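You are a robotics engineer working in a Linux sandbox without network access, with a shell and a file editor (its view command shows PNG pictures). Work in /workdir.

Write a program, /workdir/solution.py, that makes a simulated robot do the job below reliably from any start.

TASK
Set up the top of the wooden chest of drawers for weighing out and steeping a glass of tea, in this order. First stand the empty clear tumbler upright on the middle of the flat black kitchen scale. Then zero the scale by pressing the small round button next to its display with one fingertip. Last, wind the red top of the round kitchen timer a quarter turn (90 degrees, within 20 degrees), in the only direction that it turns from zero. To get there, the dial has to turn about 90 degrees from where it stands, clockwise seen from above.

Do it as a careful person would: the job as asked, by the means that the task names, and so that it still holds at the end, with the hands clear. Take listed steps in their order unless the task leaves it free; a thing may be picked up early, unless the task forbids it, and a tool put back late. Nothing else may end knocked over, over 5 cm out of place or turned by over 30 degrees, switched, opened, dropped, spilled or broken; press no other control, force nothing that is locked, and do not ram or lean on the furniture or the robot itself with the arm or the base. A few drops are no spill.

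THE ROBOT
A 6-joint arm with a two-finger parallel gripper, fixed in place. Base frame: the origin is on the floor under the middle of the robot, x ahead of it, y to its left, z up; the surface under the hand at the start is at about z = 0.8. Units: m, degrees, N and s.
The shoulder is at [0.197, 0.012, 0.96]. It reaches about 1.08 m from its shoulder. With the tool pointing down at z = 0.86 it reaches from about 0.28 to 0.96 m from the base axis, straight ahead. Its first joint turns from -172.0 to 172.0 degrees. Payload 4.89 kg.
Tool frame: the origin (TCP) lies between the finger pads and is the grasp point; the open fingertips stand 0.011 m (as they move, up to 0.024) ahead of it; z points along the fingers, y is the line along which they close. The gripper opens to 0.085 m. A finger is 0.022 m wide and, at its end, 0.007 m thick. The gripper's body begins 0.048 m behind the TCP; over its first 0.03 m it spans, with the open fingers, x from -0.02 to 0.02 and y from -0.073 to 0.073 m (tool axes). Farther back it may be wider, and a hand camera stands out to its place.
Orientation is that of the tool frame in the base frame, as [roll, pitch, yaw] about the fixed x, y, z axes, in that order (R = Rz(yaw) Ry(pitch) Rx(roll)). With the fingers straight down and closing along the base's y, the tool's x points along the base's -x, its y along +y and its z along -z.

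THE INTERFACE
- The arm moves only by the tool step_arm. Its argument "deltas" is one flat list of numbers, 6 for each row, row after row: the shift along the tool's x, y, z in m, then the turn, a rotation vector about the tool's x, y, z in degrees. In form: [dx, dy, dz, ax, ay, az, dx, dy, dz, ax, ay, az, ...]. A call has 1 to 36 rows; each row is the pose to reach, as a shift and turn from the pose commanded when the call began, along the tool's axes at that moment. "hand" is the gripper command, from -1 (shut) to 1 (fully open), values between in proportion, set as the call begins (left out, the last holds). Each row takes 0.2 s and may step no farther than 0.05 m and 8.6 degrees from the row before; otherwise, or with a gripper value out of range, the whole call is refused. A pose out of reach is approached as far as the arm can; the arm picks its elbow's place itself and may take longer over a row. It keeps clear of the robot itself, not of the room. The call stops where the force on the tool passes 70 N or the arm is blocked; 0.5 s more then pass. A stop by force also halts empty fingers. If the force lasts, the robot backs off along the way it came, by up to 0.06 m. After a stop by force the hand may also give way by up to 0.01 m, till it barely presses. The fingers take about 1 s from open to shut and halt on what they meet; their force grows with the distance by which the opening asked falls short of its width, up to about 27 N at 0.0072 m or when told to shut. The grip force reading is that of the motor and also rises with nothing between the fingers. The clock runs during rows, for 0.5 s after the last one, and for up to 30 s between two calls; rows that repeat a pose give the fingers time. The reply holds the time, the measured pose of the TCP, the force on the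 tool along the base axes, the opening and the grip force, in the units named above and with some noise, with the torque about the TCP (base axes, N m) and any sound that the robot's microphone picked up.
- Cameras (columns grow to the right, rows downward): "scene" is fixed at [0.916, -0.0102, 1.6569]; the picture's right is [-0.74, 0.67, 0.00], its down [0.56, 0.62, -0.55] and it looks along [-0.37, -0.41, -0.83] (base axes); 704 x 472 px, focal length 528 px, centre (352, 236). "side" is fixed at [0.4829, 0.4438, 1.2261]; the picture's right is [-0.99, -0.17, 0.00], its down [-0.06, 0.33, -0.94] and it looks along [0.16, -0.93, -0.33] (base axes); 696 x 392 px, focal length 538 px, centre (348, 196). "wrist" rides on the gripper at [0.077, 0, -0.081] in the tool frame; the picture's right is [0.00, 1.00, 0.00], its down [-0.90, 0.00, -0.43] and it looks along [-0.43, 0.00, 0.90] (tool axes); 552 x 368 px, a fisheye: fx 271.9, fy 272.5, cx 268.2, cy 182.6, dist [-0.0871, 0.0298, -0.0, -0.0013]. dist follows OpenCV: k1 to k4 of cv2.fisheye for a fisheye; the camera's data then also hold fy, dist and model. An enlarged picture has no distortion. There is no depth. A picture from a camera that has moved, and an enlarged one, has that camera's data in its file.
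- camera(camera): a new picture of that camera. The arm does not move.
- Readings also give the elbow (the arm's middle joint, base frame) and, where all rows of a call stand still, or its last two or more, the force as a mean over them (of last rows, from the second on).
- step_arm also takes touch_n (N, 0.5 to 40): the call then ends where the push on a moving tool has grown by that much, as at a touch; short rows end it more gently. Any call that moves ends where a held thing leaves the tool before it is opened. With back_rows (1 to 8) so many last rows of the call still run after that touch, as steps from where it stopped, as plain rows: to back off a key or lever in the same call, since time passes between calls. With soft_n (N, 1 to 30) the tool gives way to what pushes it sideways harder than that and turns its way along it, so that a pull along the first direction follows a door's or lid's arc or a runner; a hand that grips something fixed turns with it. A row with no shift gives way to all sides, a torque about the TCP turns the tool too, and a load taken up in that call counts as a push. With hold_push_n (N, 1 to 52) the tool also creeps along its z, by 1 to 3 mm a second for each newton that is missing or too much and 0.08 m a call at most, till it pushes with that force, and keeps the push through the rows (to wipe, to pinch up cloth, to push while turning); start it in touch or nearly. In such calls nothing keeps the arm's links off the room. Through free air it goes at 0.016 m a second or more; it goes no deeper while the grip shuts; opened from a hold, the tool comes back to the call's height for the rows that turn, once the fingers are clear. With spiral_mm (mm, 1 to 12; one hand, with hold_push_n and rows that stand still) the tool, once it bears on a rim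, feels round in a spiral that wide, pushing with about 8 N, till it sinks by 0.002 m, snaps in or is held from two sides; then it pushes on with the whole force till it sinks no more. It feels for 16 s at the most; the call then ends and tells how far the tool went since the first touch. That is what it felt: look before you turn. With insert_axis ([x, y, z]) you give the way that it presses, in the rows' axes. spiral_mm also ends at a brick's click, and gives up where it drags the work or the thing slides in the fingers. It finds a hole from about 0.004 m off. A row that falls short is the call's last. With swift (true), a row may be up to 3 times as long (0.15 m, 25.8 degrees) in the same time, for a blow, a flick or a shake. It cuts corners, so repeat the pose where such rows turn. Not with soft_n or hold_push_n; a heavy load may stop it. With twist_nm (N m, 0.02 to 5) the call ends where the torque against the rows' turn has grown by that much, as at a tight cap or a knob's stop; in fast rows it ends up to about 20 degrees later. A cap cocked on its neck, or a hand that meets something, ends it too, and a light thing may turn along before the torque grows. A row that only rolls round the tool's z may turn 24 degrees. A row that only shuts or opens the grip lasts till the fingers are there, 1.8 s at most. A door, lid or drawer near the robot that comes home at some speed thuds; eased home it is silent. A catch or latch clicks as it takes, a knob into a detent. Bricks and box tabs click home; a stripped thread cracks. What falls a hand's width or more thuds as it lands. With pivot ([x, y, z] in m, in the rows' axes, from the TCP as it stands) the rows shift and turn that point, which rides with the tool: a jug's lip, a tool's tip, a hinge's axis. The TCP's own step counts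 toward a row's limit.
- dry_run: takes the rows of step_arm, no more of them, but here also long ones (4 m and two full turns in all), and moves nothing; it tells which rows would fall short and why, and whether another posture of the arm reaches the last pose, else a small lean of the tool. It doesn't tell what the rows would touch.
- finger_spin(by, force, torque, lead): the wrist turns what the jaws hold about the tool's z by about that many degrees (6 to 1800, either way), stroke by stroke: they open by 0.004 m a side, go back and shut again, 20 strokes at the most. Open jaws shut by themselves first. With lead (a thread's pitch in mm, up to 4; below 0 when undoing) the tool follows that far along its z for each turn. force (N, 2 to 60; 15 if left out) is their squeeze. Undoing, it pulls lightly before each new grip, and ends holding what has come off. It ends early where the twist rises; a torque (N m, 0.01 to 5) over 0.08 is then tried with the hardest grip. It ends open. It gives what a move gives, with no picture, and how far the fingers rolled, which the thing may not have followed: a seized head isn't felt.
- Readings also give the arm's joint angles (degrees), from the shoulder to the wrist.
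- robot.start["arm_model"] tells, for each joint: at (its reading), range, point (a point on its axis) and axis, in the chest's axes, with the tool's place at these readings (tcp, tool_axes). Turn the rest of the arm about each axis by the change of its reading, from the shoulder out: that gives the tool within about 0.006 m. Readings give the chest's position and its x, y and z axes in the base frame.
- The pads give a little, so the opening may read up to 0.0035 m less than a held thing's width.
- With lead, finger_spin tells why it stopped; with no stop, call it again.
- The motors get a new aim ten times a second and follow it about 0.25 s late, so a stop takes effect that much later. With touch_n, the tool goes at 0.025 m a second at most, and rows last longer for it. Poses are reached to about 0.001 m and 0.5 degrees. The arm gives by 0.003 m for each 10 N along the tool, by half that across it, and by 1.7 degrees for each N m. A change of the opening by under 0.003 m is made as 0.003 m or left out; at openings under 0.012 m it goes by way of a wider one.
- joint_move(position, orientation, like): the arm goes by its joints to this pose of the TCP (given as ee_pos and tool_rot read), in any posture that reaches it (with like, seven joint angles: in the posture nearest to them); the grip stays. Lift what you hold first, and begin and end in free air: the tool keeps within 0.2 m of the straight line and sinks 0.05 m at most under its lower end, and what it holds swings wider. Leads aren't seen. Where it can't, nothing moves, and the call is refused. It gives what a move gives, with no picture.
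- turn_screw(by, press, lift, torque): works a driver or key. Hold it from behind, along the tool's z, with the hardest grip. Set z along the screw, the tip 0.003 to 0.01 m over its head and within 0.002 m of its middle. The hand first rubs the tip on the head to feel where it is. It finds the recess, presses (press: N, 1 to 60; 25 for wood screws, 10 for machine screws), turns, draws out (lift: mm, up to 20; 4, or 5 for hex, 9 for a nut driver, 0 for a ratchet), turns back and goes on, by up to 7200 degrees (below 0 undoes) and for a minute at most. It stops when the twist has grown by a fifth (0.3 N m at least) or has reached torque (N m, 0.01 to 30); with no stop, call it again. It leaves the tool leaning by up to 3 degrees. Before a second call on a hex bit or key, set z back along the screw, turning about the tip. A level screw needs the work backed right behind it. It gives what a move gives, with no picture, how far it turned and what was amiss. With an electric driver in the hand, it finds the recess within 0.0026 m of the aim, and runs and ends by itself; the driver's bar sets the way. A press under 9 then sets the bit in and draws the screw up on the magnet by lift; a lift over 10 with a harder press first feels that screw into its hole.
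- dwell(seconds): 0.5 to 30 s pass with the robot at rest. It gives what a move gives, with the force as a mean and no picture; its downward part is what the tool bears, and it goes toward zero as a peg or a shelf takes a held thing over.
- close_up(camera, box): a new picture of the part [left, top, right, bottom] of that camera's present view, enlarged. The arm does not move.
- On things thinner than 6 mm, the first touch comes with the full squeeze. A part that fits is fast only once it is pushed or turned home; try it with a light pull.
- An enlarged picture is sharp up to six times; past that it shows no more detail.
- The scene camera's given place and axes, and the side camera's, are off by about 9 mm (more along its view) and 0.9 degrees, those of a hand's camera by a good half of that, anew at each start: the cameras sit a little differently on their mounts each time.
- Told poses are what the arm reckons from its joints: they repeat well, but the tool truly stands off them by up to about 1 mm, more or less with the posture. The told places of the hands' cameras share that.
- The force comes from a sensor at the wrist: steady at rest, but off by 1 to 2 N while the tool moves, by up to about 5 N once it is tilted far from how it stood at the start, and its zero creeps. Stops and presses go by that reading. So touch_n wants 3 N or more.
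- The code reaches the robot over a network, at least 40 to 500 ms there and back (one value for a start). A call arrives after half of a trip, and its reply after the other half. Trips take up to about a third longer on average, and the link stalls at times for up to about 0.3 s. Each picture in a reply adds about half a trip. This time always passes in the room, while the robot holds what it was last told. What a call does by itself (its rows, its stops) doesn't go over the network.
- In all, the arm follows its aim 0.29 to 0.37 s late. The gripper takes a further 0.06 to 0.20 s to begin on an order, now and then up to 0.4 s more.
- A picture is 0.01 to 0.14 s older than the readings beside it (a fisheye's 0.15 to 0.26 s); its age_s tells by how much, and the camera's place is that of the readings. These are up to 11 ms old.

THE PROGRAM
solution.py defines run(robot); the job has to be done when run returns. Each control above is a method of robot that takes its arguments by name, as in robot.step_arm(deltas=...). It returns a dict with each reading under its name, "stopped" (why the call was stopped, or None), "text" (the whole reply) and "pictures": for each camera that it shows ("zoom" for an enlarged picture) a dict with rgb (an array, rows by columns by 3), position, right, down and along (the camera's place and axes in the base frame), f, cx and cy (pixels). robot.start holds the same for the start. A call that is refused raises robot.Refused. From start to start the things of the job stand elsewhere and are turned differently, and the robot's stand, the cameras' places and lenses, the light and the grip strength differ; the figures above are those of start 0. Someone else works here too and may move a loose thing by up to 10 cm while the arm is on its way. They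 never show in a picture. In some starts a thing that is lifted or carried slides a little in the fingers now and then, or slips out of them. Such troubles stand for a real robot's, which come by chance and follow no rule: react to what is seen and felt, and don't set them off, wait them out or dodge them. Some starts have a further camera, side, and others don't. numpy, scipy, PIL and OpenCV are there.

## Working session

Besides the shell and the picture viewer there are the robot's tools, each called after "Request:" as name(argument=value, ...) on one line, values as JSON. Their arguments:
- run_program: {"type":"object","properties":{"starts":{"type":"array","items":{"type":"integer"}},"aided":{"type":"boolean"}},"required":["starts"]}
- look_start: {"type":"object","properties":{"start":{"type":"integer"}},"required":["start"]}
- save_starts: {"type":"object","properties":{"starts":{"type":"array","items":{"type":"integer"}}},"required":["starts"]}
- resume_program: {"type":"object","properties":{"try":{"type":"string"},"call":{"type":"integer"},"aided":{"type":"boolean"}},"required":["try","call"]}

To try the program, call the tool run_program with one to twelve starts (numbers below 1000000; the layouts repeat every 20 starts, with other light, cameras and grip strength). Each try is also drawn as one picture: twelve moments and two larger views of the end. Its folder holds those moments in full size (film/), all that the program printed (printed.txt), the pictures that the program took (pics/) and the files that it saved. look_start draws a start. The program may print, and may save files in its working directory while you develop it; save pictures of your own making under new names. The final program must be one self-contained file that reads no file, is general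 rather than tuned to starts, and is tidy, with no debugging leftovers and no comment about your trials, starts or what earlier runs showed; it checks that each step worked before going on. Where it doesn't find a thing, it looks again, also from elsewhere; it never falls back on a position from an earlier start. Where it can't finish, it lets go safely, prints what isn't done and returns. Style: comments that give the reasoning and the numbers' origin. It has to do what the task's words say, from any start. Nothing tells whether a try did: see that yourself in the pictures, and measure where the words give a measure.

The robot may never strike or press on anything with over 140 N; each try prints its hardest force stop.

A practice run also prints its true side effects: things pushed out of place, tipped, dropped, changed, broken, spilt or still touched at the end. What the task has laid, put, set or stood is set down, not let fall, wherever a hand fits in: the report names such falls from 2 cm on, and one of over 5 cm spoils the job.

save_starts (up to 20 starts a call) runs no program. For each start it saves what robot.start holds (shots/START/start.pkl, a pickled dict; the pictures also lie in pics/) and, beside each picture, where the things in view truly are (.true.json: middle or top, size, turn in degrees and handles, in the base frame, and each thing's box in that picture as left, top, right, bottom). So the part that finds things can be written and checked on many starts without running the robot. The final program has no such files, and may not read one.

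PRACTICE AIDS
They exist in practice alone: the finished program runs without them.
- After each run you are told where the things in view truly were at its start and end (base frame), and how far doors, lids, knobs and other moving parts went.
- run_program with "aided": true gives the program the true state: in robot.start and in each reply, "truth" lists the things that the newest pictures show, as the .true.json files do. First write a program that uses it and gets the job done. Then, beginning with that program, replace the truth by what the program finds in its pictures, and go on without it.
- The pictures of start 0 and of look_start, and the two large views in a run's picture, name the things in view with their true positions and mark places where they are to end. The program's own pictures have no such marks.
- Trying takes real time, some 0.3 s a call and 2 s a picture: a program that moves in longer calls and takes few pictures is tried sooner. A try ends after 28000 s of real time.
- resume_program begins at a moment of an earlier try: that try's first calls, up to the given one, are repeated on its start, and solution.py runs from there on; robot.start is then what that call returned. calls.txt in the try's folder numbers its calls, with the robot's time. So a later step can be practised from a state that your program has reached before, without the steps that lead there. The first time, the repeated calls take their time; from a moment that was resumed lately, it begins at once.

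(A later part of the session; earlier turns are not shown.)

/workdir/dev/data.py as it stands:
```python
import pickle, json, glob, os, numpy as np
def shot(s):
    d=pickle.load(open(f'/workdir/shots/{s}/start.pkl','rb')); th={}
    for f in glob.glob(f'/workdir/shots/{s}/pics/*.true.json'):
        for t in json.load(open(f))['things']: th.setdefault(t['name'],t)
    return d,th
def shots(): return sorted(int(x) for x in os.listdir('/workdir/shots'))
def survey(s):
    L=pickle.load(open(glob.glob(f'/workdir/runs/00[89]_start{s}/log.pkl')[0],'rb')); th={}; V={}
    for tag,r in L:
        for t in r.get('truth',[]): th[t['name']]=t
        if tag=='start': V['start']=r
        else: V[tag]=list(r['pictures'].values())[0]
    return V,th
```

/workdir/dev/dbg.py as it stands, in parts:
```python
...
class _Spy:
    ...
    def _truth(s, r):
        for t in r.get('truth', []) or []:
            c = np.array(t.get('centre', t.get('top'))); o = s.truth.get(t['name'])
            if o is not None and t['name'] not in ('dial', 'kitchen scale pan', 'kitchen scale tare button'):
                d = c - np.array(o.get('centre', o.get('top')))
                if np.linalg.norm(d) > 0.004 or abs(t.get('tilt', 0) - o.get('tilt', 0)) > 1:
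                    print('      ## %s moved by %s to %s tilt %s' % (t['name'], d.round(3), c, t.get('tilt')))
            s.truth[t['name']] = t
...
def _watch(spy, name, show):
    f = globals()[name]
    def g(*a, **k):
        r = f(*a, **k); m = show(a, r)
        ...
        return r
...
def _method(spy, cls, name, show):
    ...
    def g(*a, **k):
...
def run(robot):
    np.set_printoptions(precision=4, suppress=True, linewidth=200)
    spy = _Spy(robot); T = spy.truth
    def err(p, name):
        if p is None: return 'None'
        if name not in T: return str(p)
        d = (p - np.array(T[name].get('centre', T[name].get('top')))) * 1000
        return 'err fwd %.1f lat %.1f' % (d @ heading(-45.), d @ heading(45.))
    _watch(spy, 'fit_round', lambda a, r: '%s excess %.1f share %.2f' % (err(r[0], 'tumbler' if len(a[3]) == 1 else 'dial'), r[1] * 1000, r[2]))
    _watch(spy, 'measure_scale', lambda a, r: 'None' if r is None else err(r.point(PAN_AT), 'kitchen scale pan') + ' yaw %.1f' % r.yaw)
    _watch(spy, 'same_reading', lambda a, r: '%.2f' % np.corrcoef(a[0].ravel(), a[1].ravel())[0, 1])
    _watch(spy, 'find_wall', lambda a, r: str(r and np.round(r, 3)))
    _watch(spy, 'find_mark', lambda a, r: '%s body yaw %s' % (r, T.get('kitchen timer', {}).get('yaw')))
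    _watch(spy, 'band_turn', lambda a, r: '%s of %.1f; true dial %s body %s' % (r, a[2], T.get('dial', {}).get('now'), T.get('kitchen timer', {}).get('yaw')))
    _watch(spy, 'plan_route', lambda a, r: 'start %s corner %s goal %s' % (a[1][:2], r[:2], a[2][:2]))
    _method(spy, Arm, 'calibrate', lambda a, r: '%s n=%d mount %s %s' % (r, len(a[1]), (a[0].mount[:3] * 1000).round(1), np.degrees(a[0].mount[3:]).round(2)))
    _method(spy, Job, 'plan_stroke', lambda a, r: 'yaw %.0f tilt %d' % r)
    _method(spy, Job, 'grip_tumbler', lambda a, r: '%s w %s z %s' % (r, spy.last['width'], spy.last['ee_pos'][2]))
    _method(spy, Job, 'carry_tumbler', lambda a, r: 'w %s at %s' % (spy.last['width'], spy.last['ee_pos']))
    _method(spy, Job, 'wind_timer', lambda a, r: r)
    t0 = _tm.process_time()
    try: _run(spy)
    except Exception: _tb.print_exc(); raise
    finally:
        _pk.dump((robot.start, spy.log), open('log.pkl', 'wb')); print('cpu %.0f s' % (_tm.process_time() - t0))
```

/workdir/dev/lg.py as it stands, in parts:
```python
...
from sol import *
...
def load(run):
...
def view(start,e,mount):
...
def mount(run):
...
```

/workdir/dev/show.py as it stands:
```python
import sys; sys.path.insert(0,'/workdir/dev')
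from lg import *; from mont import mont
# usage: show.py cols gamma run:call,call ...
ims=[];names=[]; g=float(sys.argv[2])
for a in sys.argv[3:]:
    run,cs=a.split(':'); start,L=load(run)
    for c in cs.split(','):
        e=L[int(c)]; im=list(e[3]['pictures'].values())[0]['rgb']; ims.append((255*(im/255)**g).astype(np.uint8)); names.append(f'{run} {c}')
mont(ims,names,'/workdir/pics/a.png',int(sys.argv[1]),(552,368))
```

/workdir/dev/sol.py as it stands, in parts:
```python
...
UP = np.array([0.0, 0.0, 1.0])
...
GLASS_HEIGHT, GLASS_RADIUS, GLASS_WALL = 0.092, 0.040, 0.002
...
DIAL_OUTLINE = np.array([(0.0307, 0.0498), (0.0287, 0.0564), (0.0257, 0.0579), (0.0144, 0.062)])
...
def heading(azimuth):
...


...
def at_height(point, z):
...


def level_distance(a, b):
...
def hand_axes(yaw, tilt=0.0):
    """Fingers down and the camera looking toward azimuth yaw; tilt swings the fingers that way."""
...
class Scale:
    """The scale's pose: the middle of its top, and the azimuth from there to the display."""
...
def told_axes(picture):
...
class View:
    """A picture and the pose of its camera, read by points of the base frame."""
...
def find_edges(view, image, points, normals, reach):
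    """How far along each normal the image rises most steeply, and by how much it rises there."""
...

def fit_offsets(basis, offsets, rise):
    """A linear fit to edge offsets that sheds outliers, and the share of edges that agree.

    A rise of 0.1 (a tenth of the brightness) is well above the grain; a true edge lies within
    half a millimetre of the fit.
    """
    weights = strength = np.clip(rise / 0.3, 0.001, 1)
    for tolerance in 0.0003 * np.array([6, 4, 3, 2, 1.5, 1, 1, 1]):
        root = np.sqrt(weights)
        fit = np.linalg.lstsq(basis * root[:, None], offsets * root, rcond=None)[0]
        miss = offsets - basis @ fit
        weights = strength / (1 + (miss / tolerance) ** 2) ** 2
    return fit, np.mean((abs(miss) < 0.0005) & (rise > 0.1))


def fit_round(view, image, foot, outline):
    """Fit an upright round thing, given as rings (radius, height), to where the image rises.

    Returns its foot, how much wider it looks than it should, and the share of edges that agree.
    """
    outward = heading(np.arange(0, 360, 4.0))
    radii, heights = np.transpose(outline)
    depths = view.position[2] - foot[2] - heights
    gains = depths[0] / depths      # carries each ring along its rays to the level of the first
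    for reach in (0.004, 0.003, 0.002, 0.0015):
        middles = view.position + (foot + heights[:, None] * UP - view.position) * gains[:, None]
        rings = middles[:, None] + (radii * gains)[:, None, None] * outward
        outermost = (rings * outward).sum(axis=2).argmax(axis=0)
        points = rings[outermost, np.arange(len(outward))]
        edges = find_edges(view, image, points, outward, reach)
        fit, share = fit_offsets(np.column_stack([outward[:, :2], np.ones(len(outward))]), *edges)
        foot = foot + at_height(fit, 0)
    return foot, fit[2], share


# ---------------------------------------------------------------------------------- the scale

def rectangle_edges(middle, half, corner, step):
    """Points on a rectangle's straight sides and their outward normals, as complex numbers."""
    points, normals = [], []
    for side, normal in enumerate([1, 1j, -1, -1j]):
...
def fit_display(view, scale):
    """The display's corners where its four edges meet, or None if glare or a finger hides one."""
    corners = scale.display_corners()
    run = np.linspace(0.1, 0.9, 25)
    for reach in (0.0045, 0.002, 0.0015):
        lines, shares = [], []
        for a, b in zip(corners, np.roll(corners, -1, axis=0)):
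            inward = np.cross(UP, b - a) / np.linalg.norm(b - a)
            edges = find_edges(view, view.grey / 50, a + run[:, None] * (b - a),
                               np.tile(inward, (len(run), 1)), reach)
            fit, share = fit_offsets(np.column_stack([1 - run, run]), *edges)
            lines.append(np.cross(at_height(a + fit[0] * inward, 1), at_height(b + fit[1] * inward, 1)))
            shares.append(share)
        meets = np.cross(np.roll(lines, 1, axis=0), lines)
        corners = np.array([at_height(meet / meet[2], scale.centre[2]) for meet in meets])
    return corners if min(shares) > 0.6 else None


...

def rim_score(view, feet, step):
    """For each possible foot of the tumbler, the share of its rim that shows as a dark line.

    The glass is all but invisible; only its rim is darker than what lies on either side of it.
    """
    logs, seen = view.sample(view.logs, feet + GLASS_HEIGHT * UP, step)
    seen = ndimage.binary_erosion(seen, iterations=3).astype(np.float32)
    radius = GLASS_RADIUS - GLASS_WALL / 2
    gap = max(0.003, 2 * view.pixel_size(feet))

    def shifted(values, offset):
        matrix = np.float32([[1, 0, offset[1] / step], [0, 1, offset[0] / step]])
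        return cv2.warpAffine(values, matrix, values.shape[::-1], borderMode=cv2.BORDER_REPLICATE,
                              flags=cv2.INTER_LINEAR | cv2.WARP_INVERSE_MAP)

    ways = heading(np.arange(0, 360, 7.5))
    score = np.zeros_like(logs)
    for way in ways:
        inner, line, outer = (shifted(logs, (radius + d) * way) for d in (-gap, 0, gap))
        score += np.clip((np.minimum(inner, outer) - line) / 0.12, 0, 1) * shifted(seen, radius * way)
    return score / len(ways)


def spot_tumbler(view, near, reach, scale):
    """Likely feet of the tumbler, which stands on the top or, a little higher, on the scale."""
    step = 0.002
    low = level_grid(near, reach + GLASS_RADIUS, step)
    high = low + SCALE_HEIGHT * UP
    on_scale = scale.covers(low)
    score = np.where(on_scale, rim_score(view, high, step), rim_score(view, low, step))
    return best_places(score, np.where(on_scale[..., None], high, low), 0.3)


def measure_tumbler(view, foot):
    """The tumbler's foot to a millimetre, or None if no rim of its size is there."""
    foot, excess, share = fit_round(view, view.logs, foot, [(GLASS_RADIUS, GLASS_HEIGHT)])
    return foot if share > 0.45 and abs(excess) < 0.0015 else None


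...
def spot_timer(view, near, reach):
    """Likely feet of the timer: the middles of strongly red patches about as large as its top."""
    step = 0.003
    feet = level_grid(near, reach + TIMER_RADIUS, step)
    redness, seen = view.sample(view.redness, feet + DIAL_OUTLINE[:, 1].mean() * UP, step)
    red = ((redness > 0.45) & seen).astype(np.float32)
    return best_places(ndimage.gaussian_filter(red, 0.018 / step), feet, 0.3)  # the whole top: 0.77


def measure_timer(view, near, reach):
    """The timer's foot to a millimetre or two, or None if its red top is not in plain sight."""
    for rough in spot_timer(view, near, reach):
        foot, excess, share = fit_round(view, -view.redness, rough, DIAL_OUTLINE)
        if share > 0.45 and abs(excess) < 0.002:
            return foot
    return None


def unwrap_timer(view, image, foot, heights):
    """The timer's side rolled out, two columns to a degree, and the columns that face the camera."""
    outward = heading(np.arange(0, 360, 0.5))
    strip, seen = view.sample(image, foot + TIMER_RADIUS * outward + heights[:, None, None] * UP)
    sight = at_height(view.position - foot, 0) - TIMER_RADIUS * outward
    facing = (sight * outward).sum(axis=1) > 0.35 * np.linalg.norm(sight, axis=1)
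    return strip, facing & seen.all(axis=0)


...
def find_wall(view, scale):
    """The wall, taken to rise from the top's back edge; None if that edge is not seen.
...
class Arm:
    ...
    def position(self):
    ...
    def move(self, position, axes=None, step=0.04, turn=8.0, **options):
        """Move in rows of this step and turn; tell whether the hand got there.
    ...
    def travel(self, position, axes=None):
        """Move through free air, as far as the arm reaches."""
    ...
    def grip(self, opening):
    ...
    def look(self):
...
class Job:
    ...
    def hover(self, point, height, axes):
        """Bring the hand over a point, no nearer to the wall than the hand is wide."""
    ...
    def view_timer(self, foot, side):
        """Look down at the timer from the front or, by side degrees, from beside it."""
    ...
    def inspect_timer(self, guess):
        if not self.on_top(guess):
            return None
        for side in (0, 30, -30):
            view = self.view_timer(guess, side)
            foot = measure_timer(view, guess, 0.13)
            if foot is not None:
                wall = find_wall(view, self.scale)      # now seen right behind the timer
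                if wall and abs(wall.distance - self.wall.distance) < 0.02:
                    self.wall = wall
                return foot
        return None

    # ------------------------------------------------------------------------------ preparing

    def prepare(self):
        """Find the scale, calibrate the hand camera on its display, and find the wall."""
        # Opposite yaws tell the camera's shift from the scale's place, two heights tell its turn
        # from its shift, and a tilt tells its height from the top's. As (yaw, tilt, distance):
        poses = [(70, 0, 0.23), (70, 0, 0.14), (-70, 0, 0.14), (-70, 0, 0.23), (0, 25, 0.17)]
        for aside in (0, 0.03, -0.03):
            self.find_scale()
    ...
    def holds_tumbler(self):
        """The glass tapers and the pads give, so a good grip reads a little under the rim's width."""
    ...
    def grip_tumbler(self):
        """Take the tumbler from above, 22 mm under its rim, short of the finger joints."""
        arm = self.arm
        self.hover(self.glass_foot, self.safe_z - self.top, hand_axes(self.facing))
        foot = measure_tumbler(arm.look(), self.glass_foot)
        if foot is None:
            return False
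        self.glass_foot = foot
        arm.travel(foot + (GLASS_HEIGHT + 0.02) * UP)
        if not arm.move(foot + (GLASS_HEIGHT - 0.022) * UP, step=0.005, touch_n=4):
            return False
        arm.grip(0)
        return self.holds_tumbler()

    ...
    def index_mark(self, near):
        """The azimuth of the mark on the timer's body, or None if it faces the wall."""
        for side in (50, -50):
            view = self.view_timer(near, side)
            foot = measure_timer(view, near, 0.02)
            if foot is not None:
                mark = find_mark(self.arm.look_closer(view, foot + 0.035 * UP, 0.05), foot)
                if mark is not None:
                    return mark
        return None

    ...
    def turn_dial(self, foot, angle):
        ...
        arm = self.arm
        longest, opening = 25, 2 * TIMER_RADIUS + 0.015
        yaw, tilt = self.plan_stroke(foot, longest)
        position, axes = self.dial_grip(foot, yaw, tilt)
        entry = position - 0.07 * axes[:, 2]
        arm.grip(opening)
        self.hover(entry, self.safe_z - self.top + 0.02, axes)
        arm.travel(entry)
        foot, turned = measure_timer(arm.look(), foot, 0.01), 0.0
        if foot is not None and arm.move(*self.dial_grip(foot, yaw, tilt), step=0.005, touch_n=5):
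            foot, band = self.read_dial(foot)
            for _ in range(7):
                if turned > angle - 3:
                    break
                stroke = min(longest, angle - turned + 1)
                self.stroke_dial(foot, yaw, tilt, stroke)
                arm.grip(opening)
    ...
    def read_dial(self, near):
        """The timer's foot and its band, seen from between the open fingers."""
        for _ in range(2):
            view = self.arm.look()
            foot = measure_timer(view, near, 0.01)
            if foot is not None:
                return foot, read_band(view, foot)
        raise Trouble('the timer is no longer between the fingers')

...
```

View /workdir/pics/a.png

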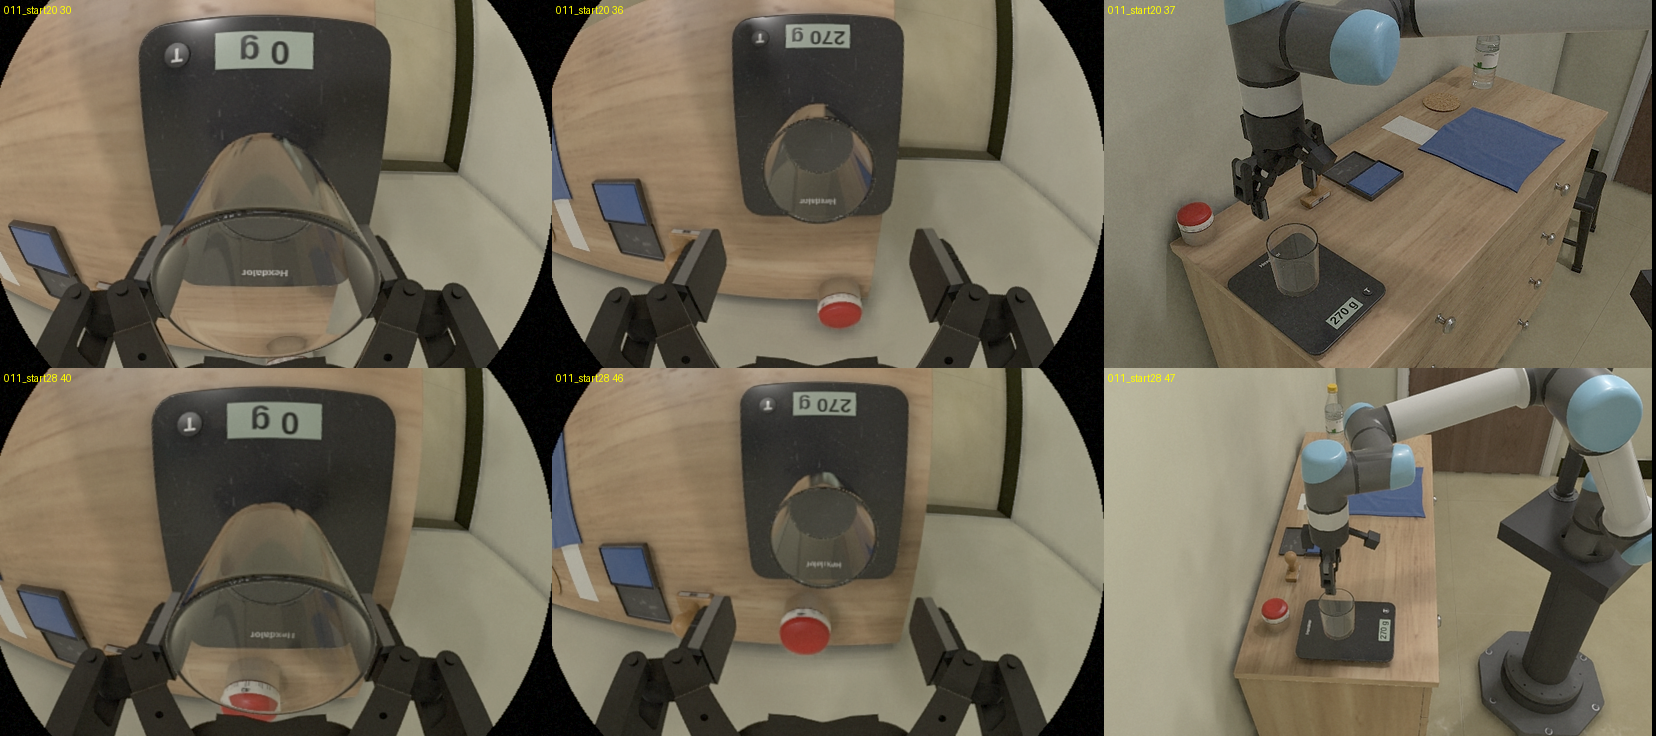

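```bash
cd /workdir; python3 - <<'E'
s=open('dev/sol.py').read()
old=s[s.index("def fit_offsets("):s.index("# ---------------------------------------------------------------------------------- the scale")]
new='''def fit_offsets(basis, offsets, rise):
    """A linear fit to edge offsets that sheds outliers, and which edges agree with it.

    A rise of 0.1 (a tenth of the brightness) is well above the grain; a true edge lies within
    half a millimetre of the fit.
    """
    weights = strength = np.clip(rise / 0.3, 0.001, 1)
    for tolerance in 0.0003 * np.array([6, 4, 3, 2, 1.5, 1, 1, 1]):
        root = np.sqrt(weights)
        fit = np.linalg.lstsq(basis * root[:, None], offsets * root, rcond=None)[0]
        miss = offsets - basis @ fit
        weights = strength / (1 + (miss / tolerance) ** 2) ** 2
    return fit, (abs(miss) < 0.0005) & (rise > 0.1)


def fit_round(view, image, foot, outline, wall=None):
    """Fit an upright round thing, given as rings (radius, height), to where the image rises.

    If it is a dark line of thickness wall, its inner edge is used as well. Returns its foot, how
    much wider it looks than it should, and the share of its outline that is seen.
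    """
    outward = heading(np.arange(0, 360, 4.0))
    radii, heights = np.transpose(outline)
    depths = view.position[2] - foot[2] - heights
    gains = depths[0] / depths      # carries each ring along its rays to the level of the first
    sides = [(1, 0), (-1, wall)] if wall else [(1, 0)]
    basis = np.vstack([np.column_stack([sign * outward[:, :2], np.tile(own, (len(outward), 1))])
                       for (sign, _), own in zip(sides, np.eye(len(sides)))])
    for reach in (0.004, 0.003, 0.002, 0.0015):
        middles = view.position + (foot + heights[:, None] * UP - view.position) * gains[:, None]
        rings = middles[:, None] + (radii * gains)[:, None, None] * outward
        points = rings[(rings * outward).sum(axis=2).argmax(axis=0), np.arange(len(outward))]
        edges = [find_edges(view, image, points - inset * outward, sign * outward, reach)
                 for sign, inset in sides]
        fit, agree = fit_offsets(basis, *np.hstack(edges))
        foot = foot + at_height(fit, 0)
    excess = np.mean([sign * offset for (sign, _), offset in zip(sides, fit[2:])])
    return foot, excess, agree.reshape(len(sides), -1).any(axis=0).mean()


'''
s=s.replace(old,new)
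s=s.replace("fit, share = fit_offsets(np.column_stack([1 - run, run]), *edges)","fit, agree = fit_offsets(np.column_stack([1 - run, run]), *edges)").replace("shares.append(share)","shares.append(agree.mean())")
s=s.replace("foot, [(GLASS_RADIUS, GLASS_HEIGHT)])","foot, [(GLASS_RADIUS, GLASS_HEIGHT)], GLASS_WALL)")
s=s.replace("""        score += np.clip((np.minimum(inner, outer) - line) / 0.12, 0, 1) * shifted(seen, radius * way)
""","""        dip = np.where(on_black, inner, np.minimum(inner, outer)) - line
        score += np.clip(dip / 0.12, 0, 1) * shifted(seen, radius * way)
""").replace("def rim_score(view, feet, step):","def rim_score(view, feet, step, on_black):").replace("rim_score(view, high, step), rim_score(view, low, step)","rim_score(view, high, step, True), rim_score(view, low, step, False)")
open('dev/sol.py','w').write(s)
E
cat > dev/t10.py <<'E'
import sys, time; sys.path.insert(0,'dev')
from data import *; from lg import *
import sol
cal=pickle.load(open('dev/cal.pkl','rb'))
def cv(pic,m):
    A=told_axes(pic); return View(pic,(pic['position']+A@m[:3],A@Rotation.from_rotvec(m[3:]).as_matrix()))
def e(p,q): return 'None' if p is None else '%.1f/%.1f'%((p-q)@heading(-45.)*1000,(p-q)@heading(45.)*1000)
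bp=sol.best_places; last=[]
def bp2(score,grid,floor):
    r=bp(score,grid,floor); last[:]=[score[np.unravel_index(level_distance(grid,p).argmin(),score.shape)] for p in r]; return r
sol.best_places=bp2
def test(v,g,S):
    c=spot_tumbler(v,at_height(g,0.8)+[0.02,0.01,0],0.12,S); r=[fit_round(v,v.logs,x,[(GLASS_RADIUS,GLASS_HEIGHT)],GLASS_WALL) for x in c]
    return '; '.join('(%.2f) %s %.1f %.2f'%(l,e(x[0],g),x[1]*1000,x[2]) for x,l in zip(r,last))
for s in range(20,30):
    V,th=survey(s); m=cal[s][:6]; pan=np.array(th['kitchen scale pan']['top']); g=at_height(th['tumbler']['centre'],0.8)
    S=Scale(pan+0.018*heading(135.),135.)
    print(s,*[' | '+k+' '+test(cv(V[k],m),g,S) for k in ['T0','T1','M']])
for run,cs in (('011_start20',(19,23,36,37,39)),('011_start28',(19,23,33,46,47,49))):
    start,L=load(run); m=mount(run)
    for c in cs:
        if not L[c][3]['pictures']: continue
        th=L[c][4]; g=np.array(th['tumbler']['centre']); g[2]-=0.046; pan=np.array(th['kitchen scale pan']['top']); S=Scale(pan+0.018*heading(135.),135.)
        print(run,c,L[c][2],test(view(start,L[c],m),g,S))
E
python3 dev/t10.py
```

```text
20  | T0 (0.91) -1.6/0.1 -0.2 0.94; (0.34) -24.7/138.9 -0.1 0.16; (0.33) 47.0/208.3 -0.1 0.12  | T1 (0.73) -0.8/0.3 0.6 0.90; (0.40) 25.4/148.0 0.7 0.16  | M (0.86) -1.6/-0.1 -0.3 0.68
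21  | T0 (0.85) -0.8/0.6 -0.5 0.90  | T1 (0.84) -0.5/0.7 -0.1 0.83; (0.39) 33.9/180.3 -0.6 0.16  | M (0.88) -1.0/1.4 -0.3 0.89
22  | T0 (0.82) -2.0/-1.1 -0.6 0.98; (0.32) 66.4/35.5 0.1 0.23  | T1 (0.70) -1.7/-1.1 -0.4 0.78  | M (0.49) -1.3/0.3 -0.3 0.74
23  | T0 (0.94) 2.0/0.7 -0.0 0.80; (0.38) 43.5/204.8 -0.1 0.16; (0.30) -27.4/143.9 -0.3 0.14  | T1 (0.54) 3.2/1.1 0.8 0.89; (0.46) 30.8/165.4 0.3 0.17; (0.38) -20.6/78.1 0.4 0.22  | M (1.00) 1.3/0.7 -0.3 0.92; (0.31) 3.9/136.7 0.0 0.19; (0.31) -48.4/134.4 -0.0 0.13
24  | T0 (0.82) -1.1/-0.6 -0.2 0.98  | T1 (0.74) -0.2/-0.7 0.4 0.83  | M (0.96) -1.2/-0.9 0.1 0.73
25  | T0 (0.85) 0.4/0.7 -0.1 0.98; (0.34) -24.9/148.6 -0.2 0.30; (0.33) 52.6/202.1 -0.1 0.14  | T1 (0.80) 0.9/0.5 0.7 0.84; (0.38) 29.3/138.5 0.6 0.19; (0.34) -28.0/81.0 0.0 0.19  | M (0.97) -0.1/0.9 -0.2 0.80; (0.33) -57.1/138.3 -0.6 0.14; (0.32) -5.0/137.8 0.0 0.23
26  | T0 (0.77) 0.3/0.1 -0.6 0.82; (0.30) 85.8/-18.6 -0.2 0.28  | T1 (0.81) 0.2/0.2 -0.3 0.78  | M (0.78) 1.2/0.6 -0.2 0.77
27  | T0 (0.48) -0.2/-0.0 -1.0 0.99; (0.38) 53.1/185.2 -0.3 0.16  | T1 (0.49) -1.1/-0.1 -1.1 0.68; (0.47) 84.5/78.1 -0.7 0.16; (0.41) 29.4/149.4 -0.4 0.16  | M (0.50) 2.2/2.3 -1.1 1.00; (0.35) 14.6/79.7 -0.1 0.13
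28  | T0 (0.57) -2.6/-0.4 -0.9 0.99  | T1 (0.58) -2.8/-0.1 -1.0 0.97  | M (0.85) -1.6/1.9 -0.5 0.97
29  | T0 (0.78) -2.0/-1.2 -0.4 0.93; (0.35) 74.8/-6.8 -0.4 0.34  | T1 (0.62) -1.8/-0.9 0.1 0.73  | M (0.87) -2.0/-0.0 -0.1 0.77
011_start20 19 {'camera': 'wrist'} (0.98) -0.9/1.0 -0.4 0.96; (0.34) -25.1/145.0 0.1 0.27; (0.31) 32.7/211.0 -0.3 0.12
011_start20 23 {'camera': 'wrist'} (0.97) -0.9/0.9 -0.2 0.86; (0.31) -44.7/187.9 1.2 0.10; (0.30) 36.8/186.6 -0.2 0.11
011_start20 36 {'camera': 'wrist'} (0.73) -0.8/0.1 -0.3 0.78; (0.40) 64.1/42.1 -0.1 0.13; (0.36) -56.8/83.3 0.2 0.09
011_start20 37 {'camera': 'scene'} (0.62) 3.6/26.1 -0.8 0.91; (0.51) -51.1/59.3 -0.5 0.29; (0.46) 54.3/-85.3 -0.0 0.23
011_start20 39 {'camera': 'wrist'} (0.81) -0.5/0.3 -0.3 0.80; (0.35) -122.5/5.5 0.8 0.19; (0.35) 75.9/-27.3 0.5 0.16
011_start28 19 {'camera': 'wrist'} (0.55) -2.1/-1.7 -0.8 0.99
011_start28 23 {'camera': 'wrist'} (0.53) -2.1/-1.5 -1.0 1.00
011_start28 33 {'camera': 'wrist'} (0.55) -1.9/-1.3 -1.0 0.98
011_start28 46 {'camera': 'wrist'} (0.74) -0.8/-1.0 -0.9 0.93; (0.57) 65.7/38.1 0.2 0.19; (0.48) 65.8/-40.2 0.2 0.18
011_start28 47 {'camera': 'scene'} (0.69) -11.2/-6.8 -0.3 0.70; (0.59) -23.6/47.1 0.0 0.27; (0.47) 54.3/-45.8 -0.2 0.30
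011_start28 49 {'camera': 'wrist'} (0.70) -5.3/-1.4 -0.5 0.27; (0.54) 66.6/39.9 -0.5 0.26; (0.51) 66.1/-55.4 0.4 0.17
```

```bash
cd /workdir; python3 - <<'E'
s=open('dev/sol.py').read()
s=s.replace("return foot if share > 0.45 and abs(excess) < 0.0015 else None","return foot if share > 0.5 and abs(excess) < 0.002 else None")
old=s[s.index("        self.hover(self.glass_foot, self.safe_z - self.top, hand_axes(self.facing))"):s.index("        arm.grip(0)\n        return self.holds_tumbler()")]
new='''        above = (GLASS_HEIGHT + 0.022) * UP     # the fingertips are then 1 cm over the rim
        self.hover(self.glass_foot, self.safe_z - self.top, hand_axes(self.facing))
        if not arm.move(self.glass_foot + above, step=0.005, touch_n=5):
            return False
        foot = measure_tumbler(arm.look(), self.glass_foot)
        if foot is None:
            return False
        self.glass_foot = foot
        arm.travel(foot + above)
        if not arm.move(foot + (GLASS_HEIGHT - 0.022) * UP, step=0.005, touch_n=4):
            return False
'''
s=s.replace(old,new)
open('dev/sol.py','w').write(s)
E
cat dev/sol.py dev/dbg.py > solution.py
```

```text
(no output)
```

Request:
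run_program(starts=[20,28], aided=true)

```text
start 20: the program ran to its end; ended at 134 s after 69 calls; force stops 0; side effects: none; picture: runs/012_start20/film.png
truly, at the start (base frame, m): tumbler middle [0.589, -0.305, 0.846], turned -71.0 degrees; kitchen scale pan top [0.753, -0.231, 0.818], turned -135.0 degrees; kitchen scale tare button middle [0.641, -0.196, 0.819], slid to -0.0 (shut 0.0, open 0.002); dial middle [0.942, -0.376, 0.848], turned to 0.0 degrees (shut 0.0, open 355.0); kitchen scale middle [0.74, -0.218, 0.809], turned -135.0 degrees
truly, at the end (base frame, m): tumbler middle [0.753, -0.229, 0.864], turned -70.0 degrees; kitchen scale pan top [0.753, -0.231, 0.818], turned -135.0 degrees; kitchen scale tare button middle [0.641, -0.196, 0.819], slid to -0.0 (shut 0.0, open 0.002); dial middle [0.942, -0.376, 0.848], turned to 0.0 degrees (shut 0.0, open 355.0); kitchen timer middle [0.942, -0.376, 0.817], turned 36.0 degrees; rubber stamp middle [0.726, -0.459, 0.839], turned -135.0 degrees; kitchen scale middle [0.74, -0.218, 0.809], turned -135.0 degrees; ink pad middle [0.627, -0.529, 0.808], turned -135.0 degrees
truly, parts that move: kitchen scale tare button slides from 0 (shut) to 2 (open) mm: -0 at the start, -0 to 1.7 on the way, -0 at the end; dial turns from 0 (shut) to 355 (open) degrees: 0 at the start, 0 to 0 on the way, 0 at the end; top chest drawer slides from 0 (shut) to 343 (open) mm: 0 at the start, 0 to 0 on the way, 0 at the end; second chest drawer slides from 0 (shut) to 343 (open) mm: 0 at the start, 0 to 0 on the way, 0 at the end
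re_scale: err fwd -3.5 lat -0.6 yaw -224.8
[13] t=29 calibrate: 0.8173400345890417 n=5 mount [0.7 2.5 2.2] [0.04 0.16 0.09]
  [14] find_wall: [-44.822   0.96 ]
  [16] measure_scale: err fwd 0.5 lat 1.3 yaw -224.7
  [19] fit_round: err fwd -0.4 lat 0.6 excess -0.1 share 0.98
  [21] measure_scale: err fwd -0.3 lat 1.3 yaw -224.9
  [21] plan_route: start [ 0.5891 -0.3043] corner [ 0.6714 -0.2671] goal [ 0.7537 -0.2299]
  [24] fit_round: err fwd 0.5 lat 0.9 excess 0.6 share 0.92
[27] t=57 grip_tumbler: True w 0.0775 z 0.8689
      ## tumbler moved by [-0.001  0.     0.038] to [ 0.589 -0.304  0.884] tilt 0
      ## tumbler moved by [0.082 0.038 0.   ] to [ 0.671 -0.266  0.884] tilt 0
      ## tumbler moved by [0.068 0.051 0.   ] to [ 0.739 -0.215  0.884] tilt 0
  [31] measure_scale: err fwd -0.4 lat 1.1 yaw -224.8
      ## tumbler moved by [ 0.013 -0.015  0.   ] to [ 0.752 -0.23   0.884] tilt 0
[32] t=68 carry_tumbler: w 0.0775 at [0.7531, -0.2297, 0.9067]
      ## tumbler moved by [ 0.001  0.001 -0.02 ] to [ 0.753 -0.229  0.864] tilt 0
    [33] t=72 [0.7535, -0.2298, 0.8871] w 0.0775 F [0.3, -0.2, -2.2] ['stopped in row 17: the force on the tool changed by as much as was asked; the commanded pose now lies on the r']
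  [37] fit_round: err fwd 0.0 lat -0.2 excess -0.1 share 0.84
  [39] measure_scale: err fwd 0.3 lat 0.7 yaw -224.9
  [39] same_reading: -0.03
Done: stand the tumbler on the scale.
    [43] t=93 [0.6253, -0.2136, 0.841] w 0.0401 F [0.0, -0.8, 2.7] ['heard: click', 'stopped in row 18: the force on the tool changed by as much as was asked; the commanded pose now lies on the r']
  [47] measure_scale: err fwd 0.5 lat 0.7 yaw -224.9
  [47] same_reading: 0.99
Done: zero the scale.
  [50] fit_round: err fwd 2.1 lat 0.2 excess 0.1 share 1.00
  [50] find_wall: [-44.398   0.96 ]
  [52] fit_round: err fwd 1.1 lat 1.9 excess -0.0 share 1.00
  [53] find_mark: None body yaw 36.0
    [54] t=114 [0.9424, -0.2672, 0.9878] w 0.0852 F [0.8, -0.8, 0.5] ['out of reach, approached as far as the arm can: row 13 (row 13: joint 3 at its end (1 is at the shoulder); sho']
  [55] fit_round: err fwd 1.1 lat -0.2 excess 0.0 share 1.00
  [56] find_mark: None body yaw 36.0
[60] t=114 plan_stroke: yaw -32 tilt 20
  [64] fit_round: err fwd 0.9 lat 0.9 excess 0.4 share 0.73
  [66] fit_round: err fwd -13.2 lat -1.9 excess 0.7 share 0.14
  [67] fit_round: err fwd -13.6 lat -2.0 excess 0.3 share 0.16
Stopped: the timer is no longer between the fingers. Not done: wind the timer
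cpu 11 s

start 28: the program ran to its end; ended at 188 s after 118 calls; force stops 0; side effects: none; picture: runs/012_start28/film.png
truly, at the start (base frame, m): tumbler middle [0.427, -0.307, 0.846], turned -164.0 degrees; kitchen scale pan top [0.754, -0.216, 0.818], turned -135.0 degrees; kitchen scale tare button middle [0.641, -0.181, 0.819], slid to -0.0 (shut 0.0, open 0.002); dial middle [0.845, -0.338, 0.848], turned to 0.0 degrees (shut 0.0, open 355.0); kitchen scale middle [0.741, -0.203, 0.809], turned -135.0 degrees; ink pad middle [0.628, -0.514, 0.808], turned -135.0 degrees; microfibre cloth middle [0.317, -0.552, 0.803], its own corners [[0.313, -0.369, 0.803], [0.139, -0.549, 0.803], [0.319, -0.726, 0.803], [0.492, -0.546, 0.804]], 100% lying open; rubber stamp middle [0.727, -0.444, 0.839], turned -135.0 degrees; top chest drawer middle [0.436, -0.436, 0.679], slid to 0.0 (shut 0.0, open 0.343)
truly, at the end (base frame, m): tumbler middle [0.754, -0.217, 0.864], turned -169.0 degrees; kitchen scale pan top [0.754, -0.216, 0.818], turned -135.0 degrees; kitchen scale tare button middle [0.641, -0.181, 0.819], slid to -0.0 (shut 0.0, open 0.002); dial middle [0.845, -0.34, 0.848], turned to 89.8 degrees (shut 0.0, open 355.0); kitchen timer middle [0.845, -0.34, 0.817], turned -9.0 degrees; rubber stamp middle [0.727, -0.444, 0.839], turned -135.0 degrees; kitchen scale middle [0.741, -0.203, 0.809], turned -135.0 degrees; ink pad middle [0.628, -0.514, 0.808], turned -135.0 degrees
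truly, parts that move: kitchen scale tare button slides from 0 (shut) to 2 (open) mm: -0 at the start, -0 to 1.7 on the way, -0 at the end; dial turns from 0 (shut) to 355 (open) degrees: 0 at the start, 0 to 90.9 on the way, 89.8 at the end; top chest drawer slides from 0 (shut) to 343 (open) mm: 0 at the start, 0 to 0 on the way, 0 at the end; second chest drawer slides from 0 (shut) to 343 (open) mm: 0 at the start, 0 to 0 on the way, 0 at the end
t_round: err fwd -1.7 lat -0.8 excess -0.2 share 0.81
  [30] measure_scale: err fwd 0.8 lat -1.2 yaw -225.4
  [30] plan_route: start [ 0.4612 -0.3704] corner [ 0.6075 -0.2939] goal [ 0.7537 -0.2174]
  [33] fit_round: err fwd -0.7 lat -0.4 excess -0.4 share 0.86
[36] t=62 grip_tumbler: True w 0.0784 z 0.8699
      ## tumbler moved by [0.    0.    0.037] to [ 0.463 -0.372  0.883] tilt 0
      ## tumbler moved by [0.145 0.078 0.001] to [ 0.608 -0.294  0.884] tilt 0
      ## tumbler moved by [ 0.133  0.091 -0.001] to [ 0.741 -0.203  0.883] tilt 0
  [40] measure_scale: err fwd -0.1 lat -1.2 yaw -225.5
      ## tumbler moved by [ 0.013 -0.013  0.   ] to [ 0.754 -0.216  0.883] tilt 0
[41] t=73 carry_tumbler: w 0.0784 at [0.7533, -0.2167, 0.9068]
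      ## tumbler moved by [ 0.    -0.001 -0.019] to [ 0.754 -0.217  0.864] tilt 0
    [42] t=77 [0.7531, -0.2172, 0.8878] w 0.0784 F [-0.1, 0.7, -1.3] ['stopped in row 16: the force on the tool changed by as much as was asked; the commanded pose now lies on the r']
  [46] fit_round: err fwd -0.6 lat -1.1 excess -0.5 share 0.93
  [48] measure_scale: err fwd -0.4 lat -2.1 yaw -225.4
  [48] same_reading: -0.00
Done: stand the tumbler on the scale.
    [52] t=94 [0.6241, -0.1987, 0.8404] w 0.0398 F [-1.0, -0.2, 1.8] ['heard: click', 'stopped in row 20: the force on the tool changed by as much as was asked; the commanded pose now lies on the r']
  [56] measure_scale: err fwd -0.4 lat -2.0 yaw -225.4
  [56] same_reading: 0.99
Done: zero the scale.
  [59] fit_round: err fwd -0.7 lat -1.9 excess -0.2 share 1.00
  [59] find_wall: [-45.431   0.901]
  [61] fit_round: err fwd -0.1 lat -1.9 excess -0.2 share 0.86
  [62] find_mark: None body yaw -8.0
  [64] fit_round: err fwd 0.1 lat -2.7 excess -0.1 share 0.94
  [65] find_mark: None body yaw -8.0
[69] t=111 plan_stroke: yaw -33 tilt 6
  [73] fit_round: err fwd 0.2 lat -1.3 excess -0.1 share 0.92
  [75] fit_round: err fwd 0.4 lat -1.1 excess -0.0 share 0.48
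  [85] fit_round: err fwd -0.0 lat -0.8 excess 0.0 share 0.47
  [85] band_turn: 24.5 of 25.0; true dial 24.4 body -8.0
  [95] fit_round: err fwd 0.3 lat -1.4 excess 0.1 share 0.48
  [95] band_turn: 24.5 of 25.0; true dial 48.2 body -8.0
  [105] fit_round: err fwd -0.2 lat -1.3 excess 0.0 share 0.50
  [105] band_turn: 24.5 of 25.0; true dial 72.3 body -9.0
  [115] fit_round: err fwd 0.1 lat -1.5 excess 0.2 share 0.50
  [115] band_turn: 18.5 of 19.5; true dial 90.4 body -9.0
[118] t=188 wind_timer: 92.0
Done: wind the timer.
cpu 12 s
```

```bash
cd /workdir; python3 dev/show.py 3 0.7 012_start20:64,66,53 012_start28:73,75,85
```

```text
(no output)
```

View /workdir/pics/a.png

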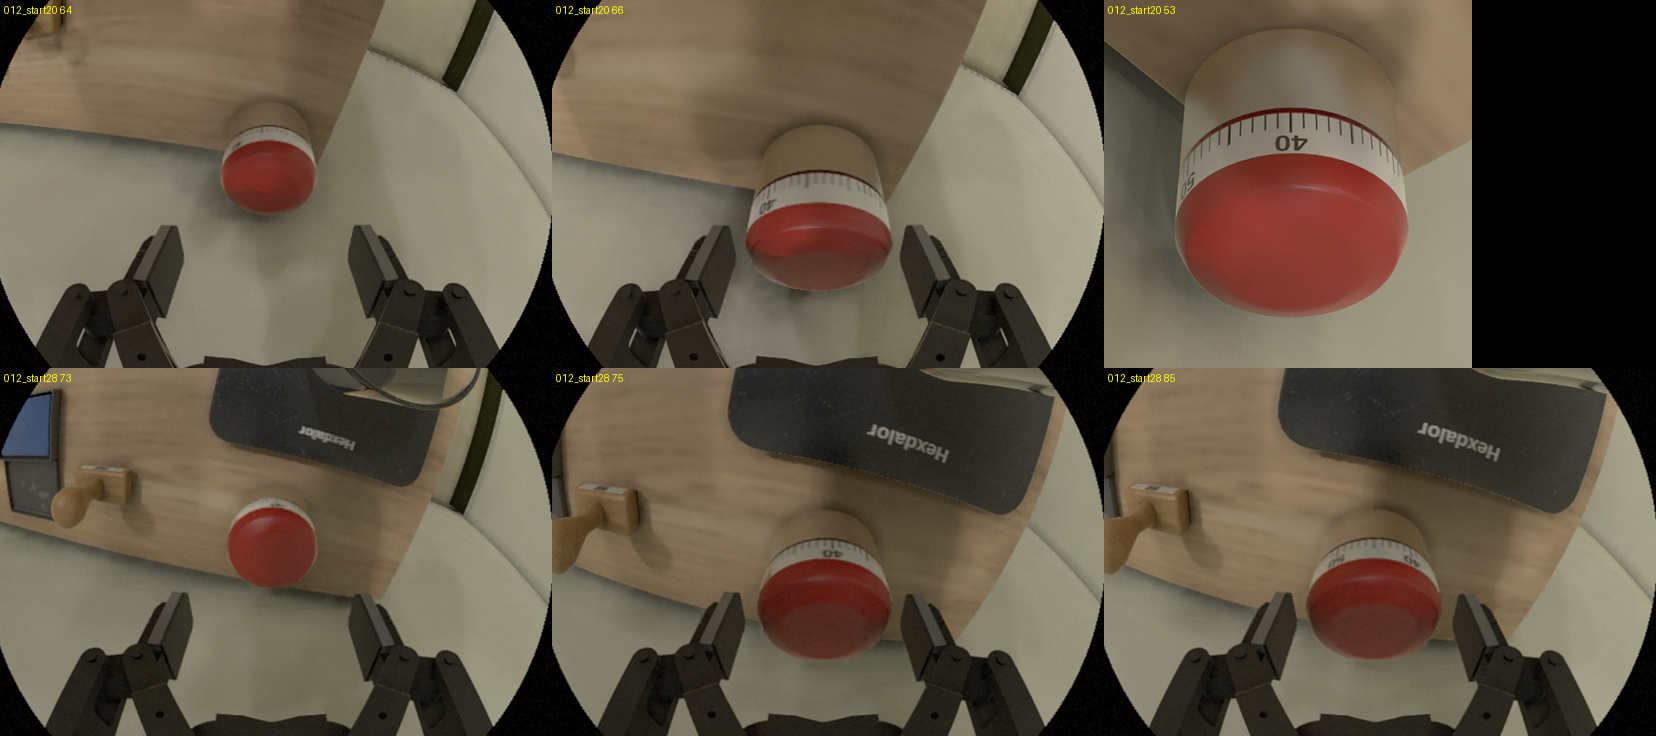

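```bash
cd /workdir; python3 - <<'E'
s=open('dev/sol.py').read()
old=s[s.index("def measure_timer("):s.index("def unwrap_timer(")]
new='''def measure_timer(view, foot):
    """The timer's foot to a millimetre or two, or None if its red top is not there.

    Under the hand the glossy top mirrors dark, and only the near half of its outline stays red.
    """
    foot, excess, share = fit_round(view, -view.redness, foot, DIAL_OUTLINE)
    return foot if share > 0.3 and abs(excess) < 0.002 else None


'''
s=s.replace(old,new)
s=s.replace("feet + DIAL_OUTLINE[:, 1].mean() * UP, step)","feet + DIAL_OUTLINE[:2, 1].mean() * UP, step)")
old=s[s.index("            view = self.view_timer(guess, side)\n"):s.index("    # ------------------------------------------------------------------------------ preparing")]
new='''            view = self.view_timer(guess, side)
            for rough in spot_timer(view, guess, 0.13):
                foot = measure_timer(view, rough)
                if foot is not None:
                    wall = find_wall(view, self.scale)      # now seen right behind the timer
                    if wall and abs(wall.distance - self.wall.distance) < 0.02:
                        self.wall = wall
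                    return foot
        return None

'''
s=s.replace(old,new)
s=s.replace("measure_timer(view, near, 0.02)","measure_timer(view, near)").replace("measure_timer(arm.look(), foot, 0.01)","measure_timer(arm.look(), foot)").replace("measure_timer(view, near, 0.01)","measure_timer(view, near)")
open('dev/sol.py','w').write(s)
s=open('dev/dbg.py').read()
s=s.replace("""    _watch(spy, 'band_turn', lambda a, r: '%s of %.1f; true dial %s body %s' % (r, a[2], T.get('dial', {}).get('now'), T.get('kitchen timer', {}).get('yaw')))""",
"""    def peaks(b, c):
        ts = np.arange(-10, 40, 0.5); m = []
        for t in ts:
            x = np.roll(b, -int(2 * t), axis=1); ok = np.isfinite(x + c); m.append(np.corrcoef(x[ok], c[ok])[0, 1])
        k = [i for i in range(1, len(m) - 1) if m[i] > m[i - 1] and m[i] >= m[i + 1]]
        return [(float(ts[i]), round(float(m[i]), 2)) for i in sorted(k, key=lambda i: -m[i])[:3]]
    _watch(spy, 'band_turn', lambda a, r: '%s of %.1f; true dial %s body %s %s' % (r, a[2], T.get('dial', {}).get('now'), T.get('kitchen timer', {}).get('yaw'), peaks(a[0], a[1])))
    def push():
        d = [e[3] for e in spy.log if e[1] == 'dwell']; k = max(i for i, x in enumerate(d) if x['finger_force'] < 5)
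        return 'push %s z %s w %s grip %s' % ([round(x['mean force'][2] - d[k]['mean force'][2], 1) for x in d[k + 1:]], d[-1]['ee_pos'][2], d[-1]['width'], d[-1]['finger_force'])
    _method(spy, Job, 'stroke_dial', lambda a, r: push())""")
s=s.replace("""                if np.linalg.norm(d) > 0.004 or""","""                carried = t['name'] == 'tumbler' and r.get('finger_force', 0) > 5 and r.get('width', 0) > 0.07
                if carried:
                    rel = c - np.array(r['ee_pos']); d = rel - getattr(s, 'rel', rel); s.rel = rel
                    if np.linalg.norm(d) > 0.002 or t['tilt']: print('      ## slid in hand by %s, now %s tilt %s' % (d.round(4), rel.round(4), t['tilt']))
                elif np.linalg.norm(d) > 0.004 or""")
s=s.replace("    finally:\n","    finally:\n        print('END', {k: [T[k].get(x) for x in ('centre', 'top', 'now', 'tilt', 'yaw') if x in T[k]] for k in ('tumbler', 'kitchen scale pan', 'dial', 'kitchen timer') if k in T})\n")
s=s.replace("    t0 = _tm.process_time()\n","    t0 = _tm.process_time()\n    import sys, io; real = sys.stdout; sys.stdout = open('debug.txt', 'w')\n").replace("print('cpu %.0f s' % (_tm.process_time() - t0))","print('cpu %.0f s' % (_tm.process_time() - t0)); sys.stdout.close(); sys.stdout = real\n        print(''.join(l for l in open('debug.txt') if l.startswith(('Stopped', 'Trace', 'END')) or '##' in l))")
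open('dev/dbg.py','w').write(s)
E
cat dev/sol.py dev/dbg.py > solution.py
```

```text
(no output)
```

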